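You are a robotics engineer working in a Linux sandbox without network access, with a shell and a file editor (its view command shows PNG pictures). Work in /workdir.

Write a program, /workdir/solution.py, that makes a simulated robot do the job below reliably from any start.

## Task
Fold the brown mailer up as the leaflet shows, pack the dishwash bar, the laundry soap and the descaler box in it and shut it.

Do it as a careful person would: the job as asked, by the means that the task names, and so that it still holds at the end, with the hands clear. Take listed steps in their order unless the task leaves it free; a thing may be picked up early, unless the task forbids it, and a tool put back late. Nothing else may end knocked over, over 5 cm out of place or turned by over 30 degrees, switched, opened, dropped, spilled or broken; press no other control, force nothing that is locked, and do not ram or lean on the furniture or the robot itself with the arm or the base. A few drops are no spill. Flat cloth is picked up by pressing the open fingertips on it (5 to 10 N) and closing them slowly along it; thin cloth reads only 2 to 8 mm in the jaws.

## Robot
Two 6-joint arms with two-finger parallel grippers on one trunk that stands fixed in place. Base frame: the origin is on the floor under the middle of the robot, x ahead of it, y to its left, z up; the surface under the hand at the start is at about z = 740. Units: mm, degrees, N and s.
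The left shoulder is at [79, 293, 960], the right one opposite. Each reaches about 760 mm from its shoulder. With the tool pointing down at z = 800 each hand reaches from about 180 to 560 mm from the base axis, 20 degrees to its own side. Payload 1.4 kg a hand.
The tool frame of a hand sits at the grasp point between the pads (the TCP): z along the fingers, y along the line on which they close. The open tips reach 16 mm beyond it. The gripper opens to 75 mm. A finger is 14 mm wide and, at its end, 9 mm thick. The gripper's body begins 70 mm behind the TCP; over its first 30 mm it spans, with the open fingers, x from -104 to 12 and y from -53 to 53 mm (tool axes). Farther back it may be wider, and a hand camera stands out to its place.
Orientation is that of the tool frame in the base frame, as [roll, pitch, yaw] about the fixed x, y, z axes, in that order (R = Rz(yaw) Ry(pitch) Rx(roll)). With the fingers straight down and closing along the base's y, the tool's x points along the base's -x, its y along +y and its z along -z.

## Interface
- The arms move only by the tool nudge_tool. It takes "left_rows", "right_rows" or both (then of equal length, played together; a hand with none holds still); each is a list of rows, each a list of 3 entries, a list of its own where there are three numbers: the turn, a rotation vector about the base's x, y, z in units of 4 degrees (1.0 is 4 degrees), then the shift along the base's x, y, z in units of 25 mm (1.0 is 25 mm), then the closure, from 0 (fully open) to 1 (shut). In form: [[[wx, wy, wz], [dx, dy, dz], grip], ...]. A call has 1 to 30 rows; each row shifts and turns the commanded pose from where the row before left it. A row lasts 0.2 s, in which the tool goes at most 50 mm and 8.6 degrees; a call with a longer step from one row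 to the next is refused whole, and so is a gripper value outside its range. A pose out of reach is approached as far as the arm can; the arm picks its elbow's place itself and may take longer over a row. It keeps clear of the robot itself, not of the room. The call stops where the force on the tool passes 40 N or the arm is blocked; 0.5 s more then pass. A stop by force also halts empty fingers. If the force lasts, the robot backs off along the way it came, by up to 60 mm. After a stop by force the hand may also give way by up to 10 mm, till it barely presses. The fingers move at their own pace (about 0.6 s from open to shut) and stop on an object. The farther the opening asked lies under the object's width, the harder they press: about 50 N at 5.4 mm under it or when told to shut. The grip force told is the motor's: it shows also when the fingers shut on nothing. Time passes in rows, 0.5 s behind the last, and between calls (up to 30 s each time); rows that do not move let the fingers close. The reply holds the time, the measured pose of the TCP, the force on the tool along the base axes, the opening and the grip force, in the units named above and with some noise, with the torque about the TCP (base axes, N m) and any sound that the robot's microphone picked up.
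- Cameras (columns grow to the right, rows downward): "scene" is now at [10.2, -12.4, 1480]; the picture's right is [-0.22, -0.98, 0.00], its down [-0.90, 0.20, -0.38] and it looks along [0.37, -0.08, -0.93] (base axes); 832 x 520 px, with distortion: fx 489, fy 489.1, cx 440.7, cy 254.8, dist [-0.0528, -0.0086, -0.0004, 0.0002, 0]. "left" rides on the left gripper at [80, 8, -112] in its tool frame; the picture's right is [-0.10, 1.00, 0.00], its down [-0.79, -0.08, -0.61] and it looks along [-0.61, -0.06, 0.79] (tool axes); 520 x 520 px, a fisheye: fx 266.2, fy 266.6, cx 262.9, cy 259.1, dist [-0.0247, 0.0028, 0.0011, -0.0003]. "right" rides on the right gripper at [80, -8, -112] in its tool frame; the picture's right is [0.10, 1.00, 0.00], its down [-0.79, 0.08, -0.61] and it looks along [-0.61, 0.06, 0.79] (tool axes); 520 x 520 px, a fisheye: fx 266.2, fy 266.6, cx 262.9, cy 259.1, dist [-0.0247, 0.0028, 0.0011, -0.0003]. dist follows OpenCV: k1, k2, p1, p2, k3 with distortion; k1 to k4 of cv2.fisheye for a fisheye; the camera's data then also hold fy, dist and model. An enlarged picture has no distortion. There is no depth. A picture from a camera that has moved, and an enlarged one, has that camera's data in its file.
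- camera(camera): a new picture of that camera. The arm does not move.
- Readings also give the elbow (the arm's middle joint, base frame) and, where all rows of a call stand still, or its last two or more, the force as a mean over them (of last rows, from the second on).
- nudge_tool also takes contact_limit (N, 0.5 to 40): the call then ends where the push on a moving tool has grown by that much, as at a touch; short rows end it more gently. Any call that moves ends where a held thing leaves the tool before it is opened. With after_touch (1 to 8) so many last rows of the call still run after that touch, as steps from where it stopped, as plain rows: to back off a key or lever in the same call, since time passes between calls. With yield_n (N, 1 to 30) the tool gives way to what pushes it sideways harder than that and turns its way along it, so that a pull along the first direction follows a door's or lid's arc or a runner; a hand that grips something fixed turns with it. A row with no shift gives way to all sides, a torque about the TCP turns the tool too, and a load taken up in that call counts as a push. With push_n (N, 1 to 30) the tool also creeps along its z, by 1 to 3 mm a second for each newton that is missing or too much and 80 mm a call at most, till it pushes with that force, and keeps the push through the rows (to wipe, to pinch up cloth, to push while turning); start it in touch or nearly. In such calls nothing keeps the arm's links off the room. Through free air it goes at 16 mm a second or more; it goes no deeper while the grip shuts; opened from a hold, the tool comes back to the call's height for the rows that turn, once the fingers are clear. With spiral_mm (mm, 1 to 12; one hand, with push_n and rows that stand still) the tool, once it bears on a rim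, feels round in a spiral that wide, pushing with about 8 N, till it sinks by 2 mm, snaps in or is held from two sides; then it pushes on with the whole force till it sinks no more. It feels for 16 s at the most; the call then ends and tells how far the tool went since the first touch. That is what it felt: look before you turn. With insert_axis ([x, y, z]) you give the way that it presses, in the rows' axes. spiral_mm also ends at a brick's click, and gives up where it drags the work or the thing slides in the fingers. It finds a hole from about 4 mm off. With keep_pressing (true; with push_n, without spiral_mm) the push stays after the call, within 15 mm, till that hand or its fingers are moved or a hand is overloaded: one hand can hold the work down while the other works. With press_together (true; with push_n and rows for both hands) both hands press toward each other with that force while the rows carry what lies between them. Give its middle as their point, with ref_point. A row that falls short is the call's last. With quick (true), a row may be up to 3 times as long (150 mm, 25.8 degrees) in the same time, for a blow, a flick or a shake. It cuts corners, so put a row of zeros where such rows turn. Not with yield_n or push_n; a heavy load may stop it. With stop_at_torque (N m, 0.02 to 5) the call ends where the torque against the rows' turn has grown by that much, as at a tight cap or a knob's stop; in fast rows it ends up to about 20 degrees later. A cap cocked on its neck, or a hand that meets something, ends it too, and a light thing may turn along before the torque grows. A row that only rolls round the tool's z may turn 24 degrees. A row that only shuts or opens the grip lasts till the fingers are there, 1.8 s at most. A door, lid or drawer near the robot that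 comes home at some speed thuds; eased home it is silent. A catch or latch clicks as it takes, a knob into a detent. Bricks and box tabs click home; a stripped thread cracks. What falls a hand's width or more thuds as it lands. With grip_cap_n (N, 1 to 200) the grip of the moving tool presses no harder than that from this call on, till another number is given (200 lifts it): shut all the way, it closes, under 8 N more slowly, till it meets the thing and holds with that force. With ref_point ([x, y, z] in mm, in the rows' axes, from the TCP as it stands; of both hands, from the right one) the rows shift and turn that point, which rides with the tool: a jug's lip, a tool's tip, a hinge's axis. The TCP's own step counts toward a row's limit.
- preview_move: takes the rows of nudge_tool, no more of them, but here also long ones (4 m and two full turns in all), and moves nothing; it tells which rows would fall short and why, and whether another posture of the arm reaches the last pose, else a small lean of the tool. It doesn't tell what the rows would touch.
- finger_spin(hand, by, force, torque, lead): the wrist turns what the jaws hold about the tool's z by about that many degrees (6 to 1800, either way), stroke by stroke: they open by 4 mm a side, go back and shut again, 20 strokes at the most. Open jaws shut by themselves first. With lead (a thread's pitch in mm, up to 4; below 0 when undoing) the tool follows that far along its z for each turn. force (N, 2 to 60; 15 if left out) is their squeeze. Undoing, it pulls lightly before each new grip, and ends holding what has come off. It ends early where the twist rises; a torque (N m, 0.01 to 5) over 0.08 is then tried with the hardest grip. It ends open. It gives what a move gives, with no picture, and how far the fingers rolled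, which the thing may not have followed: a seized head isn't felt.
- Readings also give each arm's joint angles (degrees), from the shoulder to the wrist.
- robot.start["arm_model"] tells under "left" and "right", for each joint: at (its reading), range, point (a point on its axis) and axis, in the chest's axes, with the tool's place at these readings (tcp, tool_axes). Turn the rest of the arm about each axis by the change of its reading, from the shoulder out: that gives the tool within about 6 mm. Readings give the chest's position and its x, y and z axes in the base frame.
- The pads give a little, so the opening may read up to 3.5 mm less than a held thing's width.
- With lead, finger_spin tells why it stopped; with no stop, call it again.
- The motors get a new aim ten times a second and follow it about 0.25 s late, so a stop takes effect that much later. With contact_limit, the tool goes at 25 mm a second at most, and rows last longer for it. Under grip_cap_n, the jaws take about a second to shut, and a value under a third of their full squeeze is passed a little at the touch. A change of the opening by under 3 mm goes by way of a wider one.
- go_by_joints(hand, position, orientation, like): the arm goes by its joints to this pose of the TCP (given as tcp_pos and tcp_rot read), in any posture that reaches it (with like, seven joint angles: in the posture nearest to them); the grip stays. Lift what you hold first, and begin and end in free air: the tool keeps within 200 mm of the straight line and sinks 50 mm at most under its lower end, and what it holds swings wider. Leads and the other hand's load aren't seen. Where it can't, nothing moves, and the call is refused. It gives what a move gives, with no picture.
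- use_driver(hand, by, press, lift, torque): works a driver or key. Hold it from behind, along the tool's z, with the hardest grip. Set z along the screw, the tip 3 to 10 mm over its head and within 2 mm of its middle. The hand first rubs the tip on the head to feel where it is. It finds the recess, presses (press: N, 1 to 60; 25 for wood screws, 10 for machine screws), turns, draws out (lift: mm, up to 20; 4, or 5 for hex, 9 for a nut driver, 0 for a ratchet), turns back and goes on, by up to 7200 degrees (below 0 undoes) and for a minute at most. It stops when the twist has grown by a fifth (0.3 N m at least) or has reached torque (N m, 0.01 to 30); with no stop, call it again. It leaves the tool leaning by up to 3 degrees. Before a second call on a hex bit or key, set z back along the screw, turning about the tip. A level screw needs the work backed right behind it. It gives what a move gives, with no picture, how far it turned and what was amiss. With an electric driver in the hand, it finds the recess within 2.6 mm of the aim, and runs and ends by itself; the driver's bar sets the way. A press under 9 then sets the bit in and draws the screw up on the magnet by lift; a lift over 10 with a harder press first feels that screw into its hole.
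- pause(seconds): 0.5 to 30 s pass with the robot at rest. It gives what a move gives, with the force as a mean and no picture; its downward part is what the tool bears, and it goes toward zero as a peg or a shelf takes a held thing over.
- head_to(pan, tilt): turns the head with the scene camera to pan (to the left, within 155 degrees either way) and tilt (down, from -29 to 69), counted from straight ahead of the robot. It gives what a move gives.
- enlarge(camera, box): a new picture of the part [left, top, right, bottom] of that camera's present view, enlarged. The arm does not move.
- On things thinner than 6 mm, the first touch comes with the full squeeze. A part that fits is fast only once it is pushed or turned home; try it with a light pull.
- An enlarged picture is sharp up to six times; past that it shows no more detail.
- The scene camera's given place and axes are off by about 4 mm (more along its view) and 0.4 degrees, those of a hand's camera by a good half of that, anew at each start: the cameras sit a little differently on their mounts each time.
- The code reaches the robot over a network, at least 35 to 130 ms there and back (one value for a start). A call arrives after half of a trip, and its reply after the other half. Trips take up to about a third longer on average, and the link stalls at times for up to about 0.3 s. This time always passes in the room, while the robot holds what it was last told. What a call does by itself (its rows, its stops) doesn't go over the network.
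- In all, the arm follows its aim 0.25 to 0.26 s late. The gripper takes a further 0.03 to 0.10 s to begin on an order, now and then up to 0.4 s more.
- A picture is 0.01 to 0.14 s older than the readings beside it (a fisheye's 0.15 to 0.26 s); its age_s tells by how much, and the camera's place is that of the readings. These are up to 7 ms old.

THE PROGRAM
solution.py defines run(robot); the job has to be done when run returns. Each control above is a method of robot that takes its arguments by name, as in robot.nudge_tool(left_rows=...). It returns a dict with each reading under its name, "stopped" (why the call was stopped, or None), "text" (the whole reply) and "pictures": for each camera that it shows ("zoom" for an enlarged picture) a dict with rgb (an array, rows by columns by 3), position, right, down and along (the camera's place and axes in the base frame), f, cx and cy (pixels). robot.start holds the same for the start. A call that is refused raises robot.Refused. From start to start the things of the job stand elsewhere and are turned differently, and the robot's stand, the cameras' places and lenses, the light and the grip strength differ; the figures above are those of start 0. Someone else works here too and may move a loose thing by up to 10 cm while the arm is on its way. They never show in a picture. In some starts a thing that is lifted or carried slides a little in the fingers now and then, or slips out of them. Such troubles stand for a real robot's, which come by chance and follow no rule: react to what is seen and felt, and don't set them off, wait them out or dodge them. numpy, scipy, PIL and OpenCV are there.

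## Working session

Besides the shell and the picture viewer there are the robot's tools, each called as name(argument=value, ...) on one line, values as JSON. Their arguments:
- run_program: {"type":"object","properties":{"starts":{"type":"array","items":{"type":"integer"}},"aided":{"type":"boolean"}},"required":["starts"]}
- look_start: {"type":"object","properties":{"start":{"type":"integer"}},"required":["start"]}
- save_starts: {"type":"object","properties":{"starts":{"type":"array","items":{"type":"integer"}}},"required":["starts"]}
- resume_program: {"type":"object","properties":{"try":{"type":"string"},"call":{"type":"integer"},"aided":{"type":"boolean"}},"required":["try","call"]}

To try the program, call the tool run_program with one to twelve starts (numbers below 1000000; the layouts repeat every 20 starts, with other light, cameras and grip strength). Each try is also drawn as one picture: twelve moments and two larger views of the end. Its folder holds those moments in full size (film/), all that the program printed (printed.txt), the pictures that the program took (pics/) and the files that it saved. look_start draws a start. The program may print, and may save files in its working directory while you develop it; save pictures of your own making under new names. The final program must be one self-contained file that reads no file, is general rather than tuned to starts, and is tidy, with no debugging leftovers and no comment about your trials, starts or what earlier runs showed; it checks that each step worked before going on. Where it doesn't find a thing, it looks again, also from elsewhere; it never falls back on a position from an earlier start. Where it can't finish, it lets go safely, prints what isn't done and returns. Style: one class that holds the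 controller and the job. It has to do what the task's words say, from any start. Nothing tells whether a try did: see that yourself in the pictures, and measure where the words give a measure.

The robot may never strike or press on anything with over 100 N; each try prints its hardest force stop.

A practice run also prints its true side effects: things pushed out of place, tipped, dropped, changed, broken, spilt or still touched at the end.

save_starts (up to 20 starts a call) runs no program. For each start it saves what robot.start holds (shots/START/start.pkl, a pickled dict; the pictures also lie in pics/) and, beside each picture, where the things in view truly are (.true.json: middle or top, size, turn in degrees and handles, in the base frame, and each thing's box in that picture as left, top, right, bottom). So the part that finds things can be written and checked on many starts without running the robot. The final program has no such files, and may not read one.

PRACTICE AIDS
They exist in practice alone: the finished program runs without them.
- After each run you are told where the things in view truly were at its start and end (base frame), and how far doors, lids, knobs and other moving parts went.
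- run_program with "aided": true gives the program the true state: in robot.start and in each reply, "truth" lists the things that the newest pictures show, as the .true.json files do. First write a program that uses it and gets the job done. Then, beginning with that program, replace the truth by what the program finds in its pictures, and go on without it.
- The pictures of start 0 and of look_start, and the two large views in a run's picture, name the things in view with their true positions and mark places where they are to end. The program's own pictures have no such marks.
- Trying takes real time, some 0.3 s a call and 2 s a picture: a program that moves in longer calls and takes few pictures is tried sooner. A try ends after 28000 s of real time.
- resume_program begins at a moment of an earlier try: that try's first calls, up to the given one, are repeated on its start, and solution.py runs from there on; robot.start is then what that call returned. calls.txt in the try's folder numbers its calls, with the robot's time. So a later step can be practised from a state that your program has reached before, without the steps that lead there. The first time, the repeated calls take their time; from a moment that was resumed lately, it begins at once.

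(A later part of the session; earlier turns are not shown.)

View /workdir/tmp/ends.png

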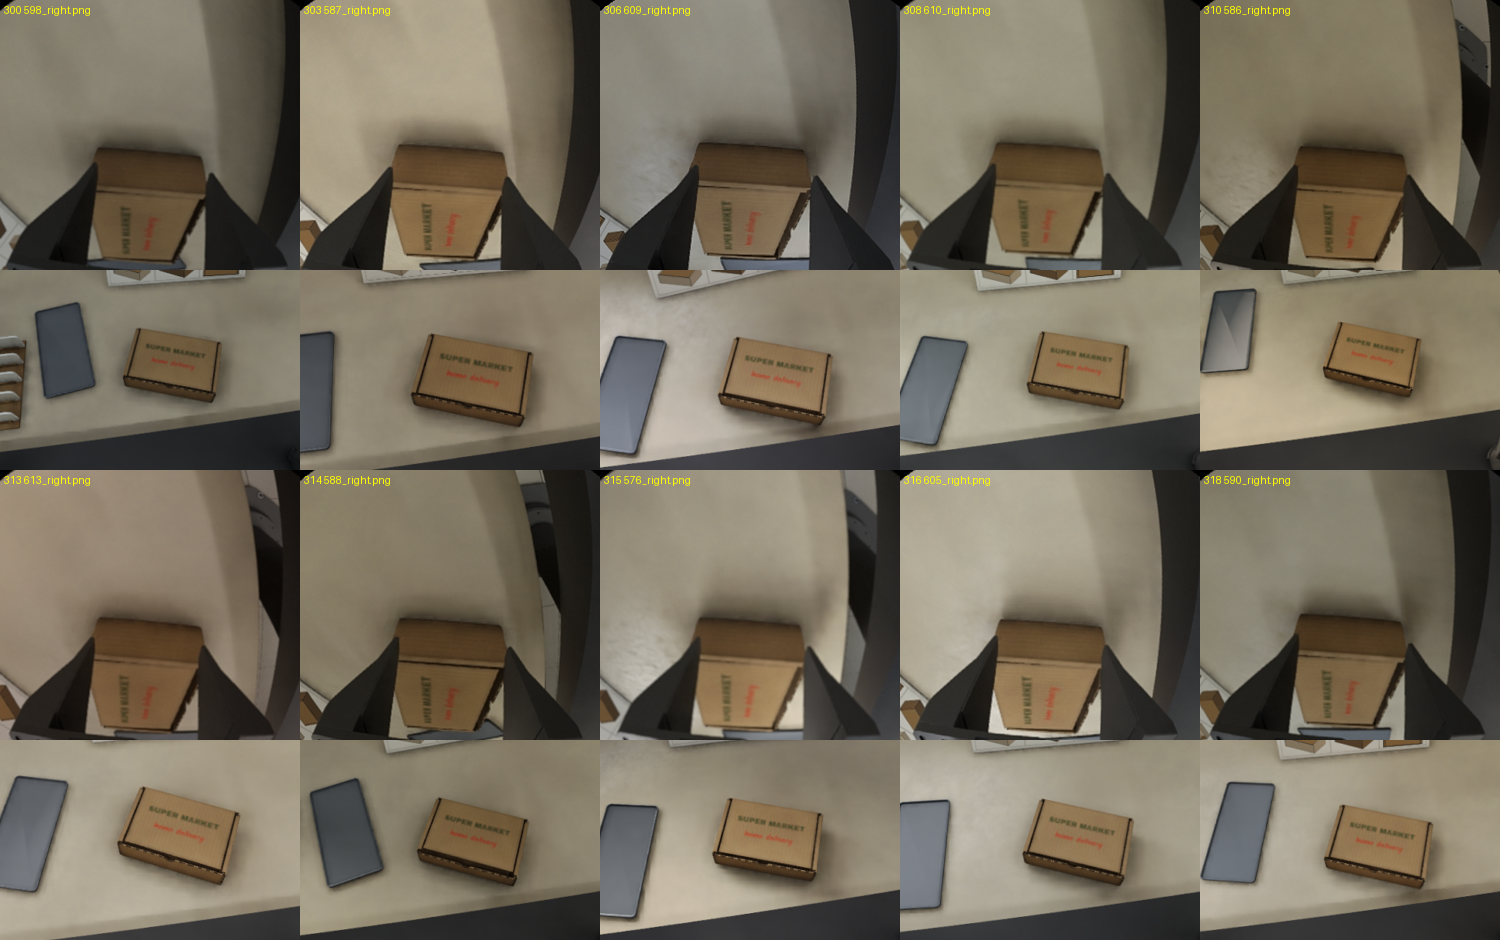

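View /workdir/tmp/pk.png

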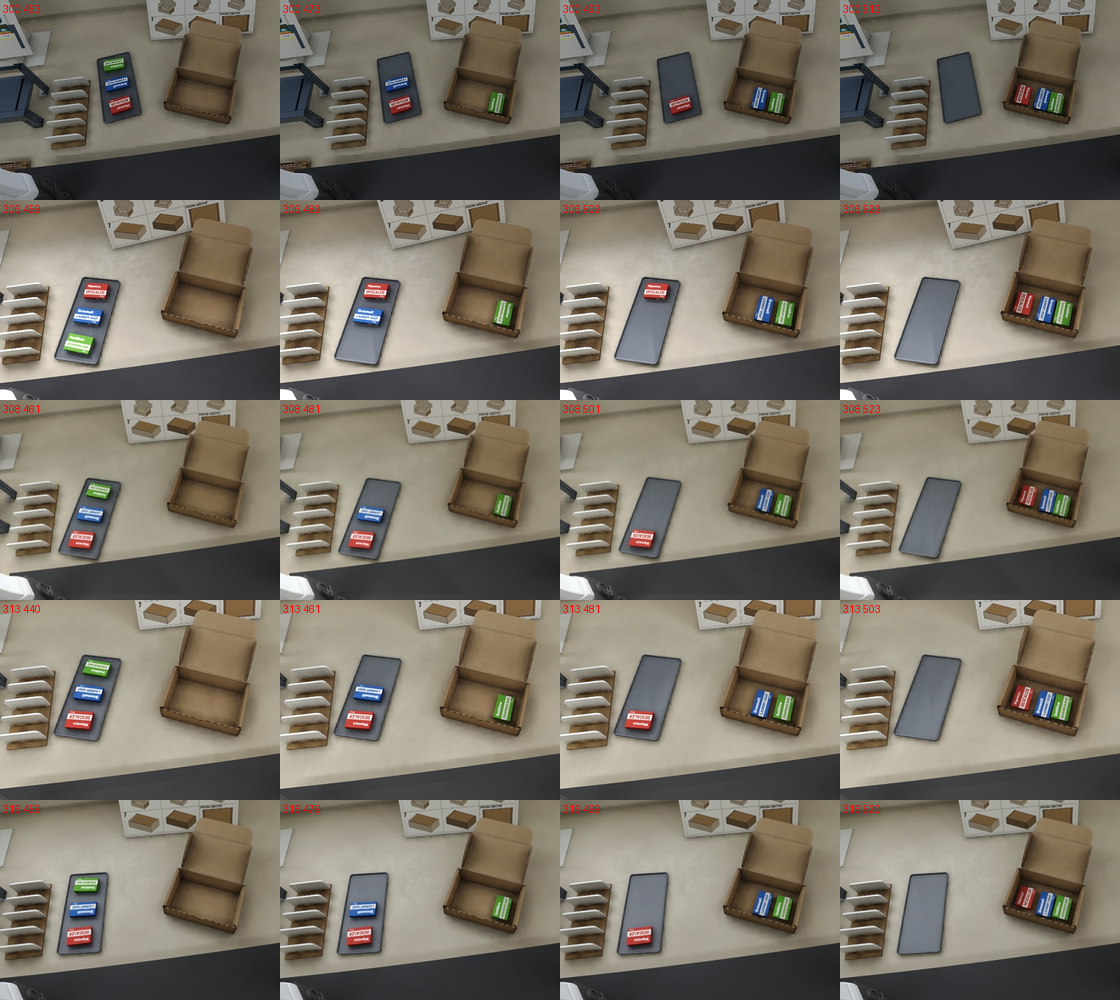

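```bash
cd /workdir && python3 - <<'E'
import glob
for run in sorted(glob.glob('runs/139_start*')+glob.glob('runs/140_start*')):
    P=sorted(glob.glob(run+'/pics/*.png')); seq=''.join(p.split('/')[-1][4] for p in P)
    a=seq.index('zsll')+1; b=seq.rindex('szlrszl')
    s=[int(p.split('/')[-1][:3]) for p in P[a:b] if 'scene' in p]
    print(run, len(s)-1, [y-x for x,y in zip(s,s[1:])], seq[a:b], open(run+'/printed.txt').read().strip())
E
echo; grep -nE "open\(|np\.load|pickle|truth|imwrite|savez|trial|start [0-9]|debug|TODO|import " solution.py | head -30; grep -c "^class " solution.py; grep -n "print(" solution.py; python3 -m pyflakes solution.py 2>&1 | head; head -c 2500 solution.py; echo; sed -n '1,3p' runs/139_start302/calls.txt; grep -il "thud" runs/139_start*/calls.txt runs/140_start*/calls.txt
```

```text
runs/139_start301 3 [20, 21, 20] sllsllslls The mailer is folded, packed and shut.
runs/139_start302 3 [22, 33, 22] sllsllllslls The mailer is folded, packed and shut.
runs/139_start304 3 [20, 20, 20] sllsllslls The mailer is folded, packed and shut.
runs/139_start305 3 [22, 21, 21] sllsllslls The mailer is folded, packed and shut.
runs/139_start307 3 [22, 23, 21] sllsllslls The mailer is folded, packed and shut.
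runs/139_start309 3 [20, 20, 20] sllsllslls The mailer is folded, packed and shut.
runs/139_start311 3 [20, 20, 21] sllsllslls The mailer is folded, packed and shut.
runs/139_start312 3 [21, 21, 22] sllsllslls The mailer is folded, packed and shut.
runs/139_start317 3 [22, 21, 21] sllsllslls The mailer is folded, packed and shut.
runs/139_start319 3 [20, 20, 27] sllsllsllls The mailer is folded, packed and shut.
runs/140_start300 3 [20, 20, 20] sllsllslls The mailer is folded, packed and shut.
runs/140_start303 3 [21, 20, 23] sllsllslls The mailer is folded, packed and shut.
runs/140_start306 3 [23, 20, 20] sllsllslls The mailer is folded, packed and shut.
runs/140_start308 3 [20, 20, 22] sllsllslls The mailer is folded, packed and shut.
runs/140_start310 3 [21, 21, 20] sllsllslls The mailer is folded, packed and shut.
runs/140_start313 3 [21, 20, 22] sllsllsllls The mailer is folded, packed and shut.
runs/140_start314 3 [22, 20, 21] sllsllslls The mailer is folded, packed and shut.
runs/140_start315 3 [21, 20, 20] sllsllslls The mailer is folded, packed and shut.
runs/140_start316 3 [20, 20, 21] sllsllslls The mailer is folded, packed and shut.
runs/140_start318 3 [21, 22, 21] sllsllslls The mailer is folded, packed and shut.

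6:import re
7:from collections import namedtuple
8:from contextlib import suppress
9:from functools import partial
11:import cv2
12:import numpy as np
13:from scipy.ndimage import map_coordinates
14:from scipy.optimize import least_squares
15:from scipy.spatial.transform import Rotation
1
1827:                print(f"While letting go: {trouble}.")
1837:            print(f"Stopped because {trouble}. Not done: {', '.join(step[0] for step in left_to_do)}.")
1840:            print("The mailer is folded, packed and shut.")
python3.13: No module named pyflakes
"""Folds a roll-end mailer, packs three products in it and shuts it.

Lengths are in mm and angles in degrees. The mailer's frame has its origin on the table under
the middle of the floor panel, x to the right, y toward the lid and z up.
"""
import re
from collections import namedtuple
from contextlib import suppress
from functools import partial

import cv2
import numpy as np
from scipy.ndimage import map_coordinates
from scipy.optimize import least_squares
from scipy.spatial.transform import Rotation

HANDS = ("left", "right")
SIDE = {"left": -1, "right": 1}
OTHER = {"left": "right", "right": "left"}
TABLE_Z = 740.0
CREASING_PLACE = (315.0, -58.0)              # x and yaw of the blank while its wings and back wall are folded
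WORK_PLACE = (368.0, -98.0)                  # x and yaw at which the hands reach the front wall and the sides
NEAREST_X = 208.0                            # how near the robot lets a hand come to its body, just over the table
PACKING_PLACE = (352.0, -88.0, -112.0)       # x, y and yaw of the box while it is packed and shut
TIP = np.array([0.0, 0.0, 16.0])             # end of the fingers in the tool frame
TIP_CORNER = np.array([6.5, 0.0, 14.0])      # the corner of it that the hand's camera sees
JOINTS = [0, 1, 3, 4, 5, 6]                  # the entries of a joint reading that move
STIFFNESS = np.array([340, 400, 400, 14, 14, 13.0])   # of the joints, N m / rad
UP = np.array([0.0, 0.0, 1.0])
SLOTS = (56, -64)                            # how far right and left a product is lowered into the box
BOX_BERTH = (254.0, 170.0)                   # the box, with the room that an open finger needs round its walls
FINGER_ROOM = 13.0                           # the gap that a finger needs between two products

# A product's size, the colour channel that rules its pack, and by how much that exceeds red, green and blue.
Pack = namedtuple("Pack", "length width thickness channel ratios")
PRODUCTS = {"dishwash bar": Pack(75, 48, 17, 1, (1.2, 1, 1.55)),
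            "laundry soap": Pack(80, 45, 16, 2, (1.75, 1.15, 1)),
            "descaler box": Pack(70, 50, 16, 0, (1, 1.9, 1.9))}

# A point on a hand's way. Without a grip the fingers keep theirs; the force is what the tips exert.
Way = namedtuple("Way", "tips axes grip force", defaults=(None, None))


def turn(axis, degrees):
    """Rotation matrix about an axis."""
    x, y, z = np.asarray(axis, float) / np.linalg.norm(axis)
    k = np.array([[0, -z, y], [z, 0, -x], [-y, x, 0]])
    a = np.radians(
1 3.1 s nudge_tool
2 4.3 s head_to
3 4.4 s camera
```

```bash
cd /workdir && python3 - <<'E'
import glob
from PIL import Image,ImageDraw
rows=[]
for run,k in (('runs/139_start302',1),('runs/139_start319',2),('runs/140_start313',2)):
    P=sorted(glob.glob(run+'/pics/*.png')); seq=''.join(p.split('/')[-1][4] for p in P)
    a=seq.index('zsll')+1; b=seq.rindex('szlrszl')
    Q=P[a:b]; idx=[i for i,p in enumerate(Q) if 'scene' in p]
    rows.append((run,Q[idx[k]:idx[k+1]+1]))
W=Image.new('RGB',(260*6,260*3))
for j,(run,ps) in enumerate(rows):
    for i,p in enumerate(ps):
        im=Image.open(p).convert('RGB')
        if 'scene' in p: im=im.crop((150,70,600,520))
        W.paste(im.resize((260,260),Image.LANCZOS),(260*i,260*j)); ImageDraw.Draw(W).text((260*i+3,260*j+3),run[-3:]+' '+p.split('/')[-1],fill='red')
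W.save('tmp/re.png')
E
grep -n "def " src/d_pack.py; sed -n '/def pick/,/def put/p' src/d_pack.py | head -150
```

```text
4:    def local(self, place):
9:    def seek_products(self):
17:        def seek(camera):
38:    def in_box(self, name):
42:    def stands(self, name):
46:    def product_hold(self, name):
69:    def gaps(self, name):
83:    def shift_needed(self, name):
96:    def slide_product(self, name, shift):
108:    def take_product(self, name):
138:    def close_on(self, name):
161:    def holds(self, name):
164:    def free_slot(self, name):
174:    def lay_in(self):
192:    def release(self):
197:    def put_back(self):
204:    def awkwardness(self, name):
208:    def pack(self):
225:    def hold_front_wall(self, x, lean=20):
227:        def place(angle):
236:    def raise_lid(self):
241:        def way(angle, x=76, force=2.0):
256:    def on_tuck(self, lid, tuck, x, depth, outside=0.0):
261:    def bend_tuck(self):
263:        def way(lid, tuck, grip=None, depth=32, push=0.0):
281:    def tuck_in(self):
285:        def way(lid, tuck, outside=1.5, force=0.0):
307:    def shut_lid(self):
309:        def way(lid, above=2.0, force=0.0):
```

View /workdir/tmp/re.png

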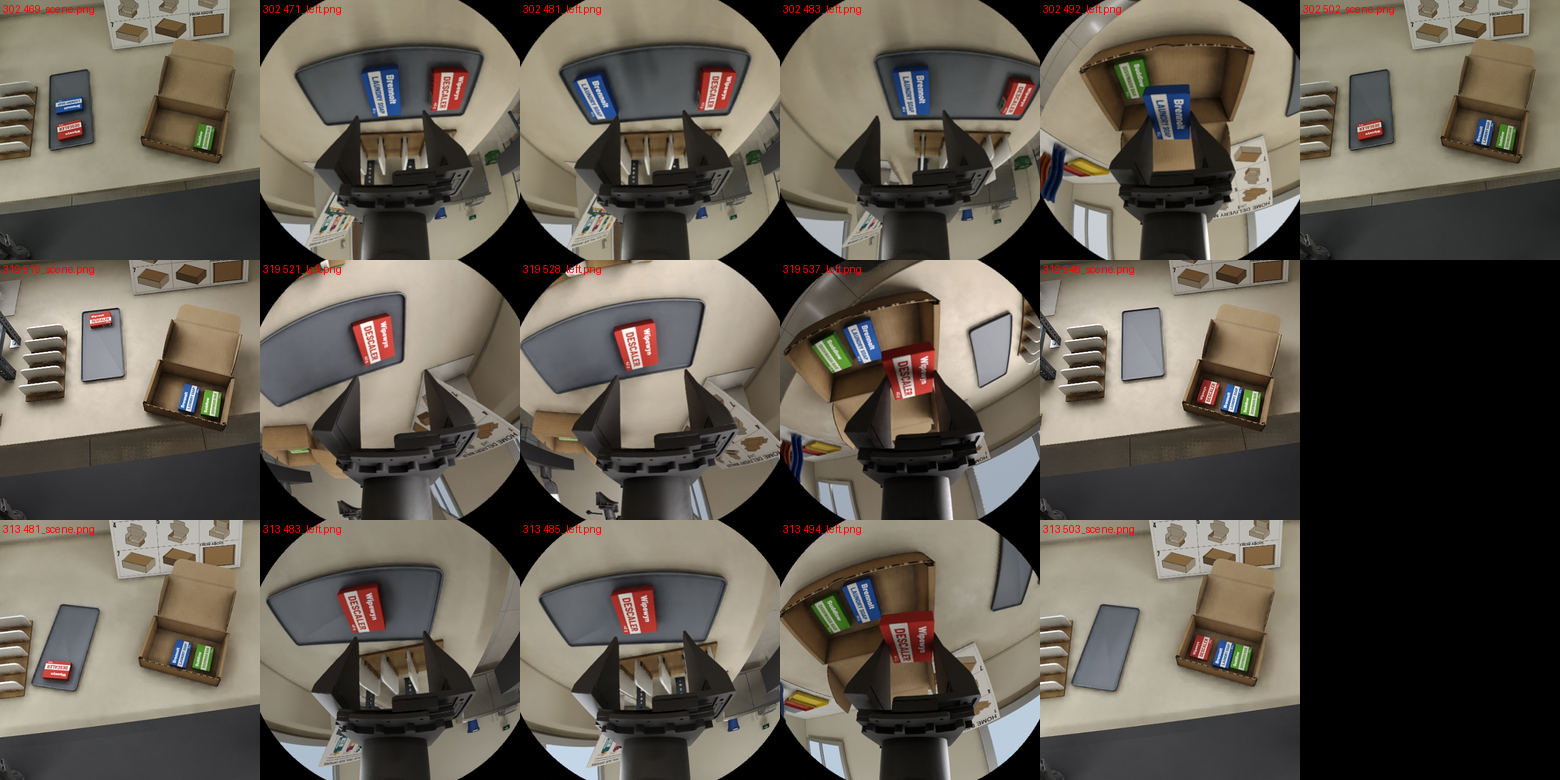

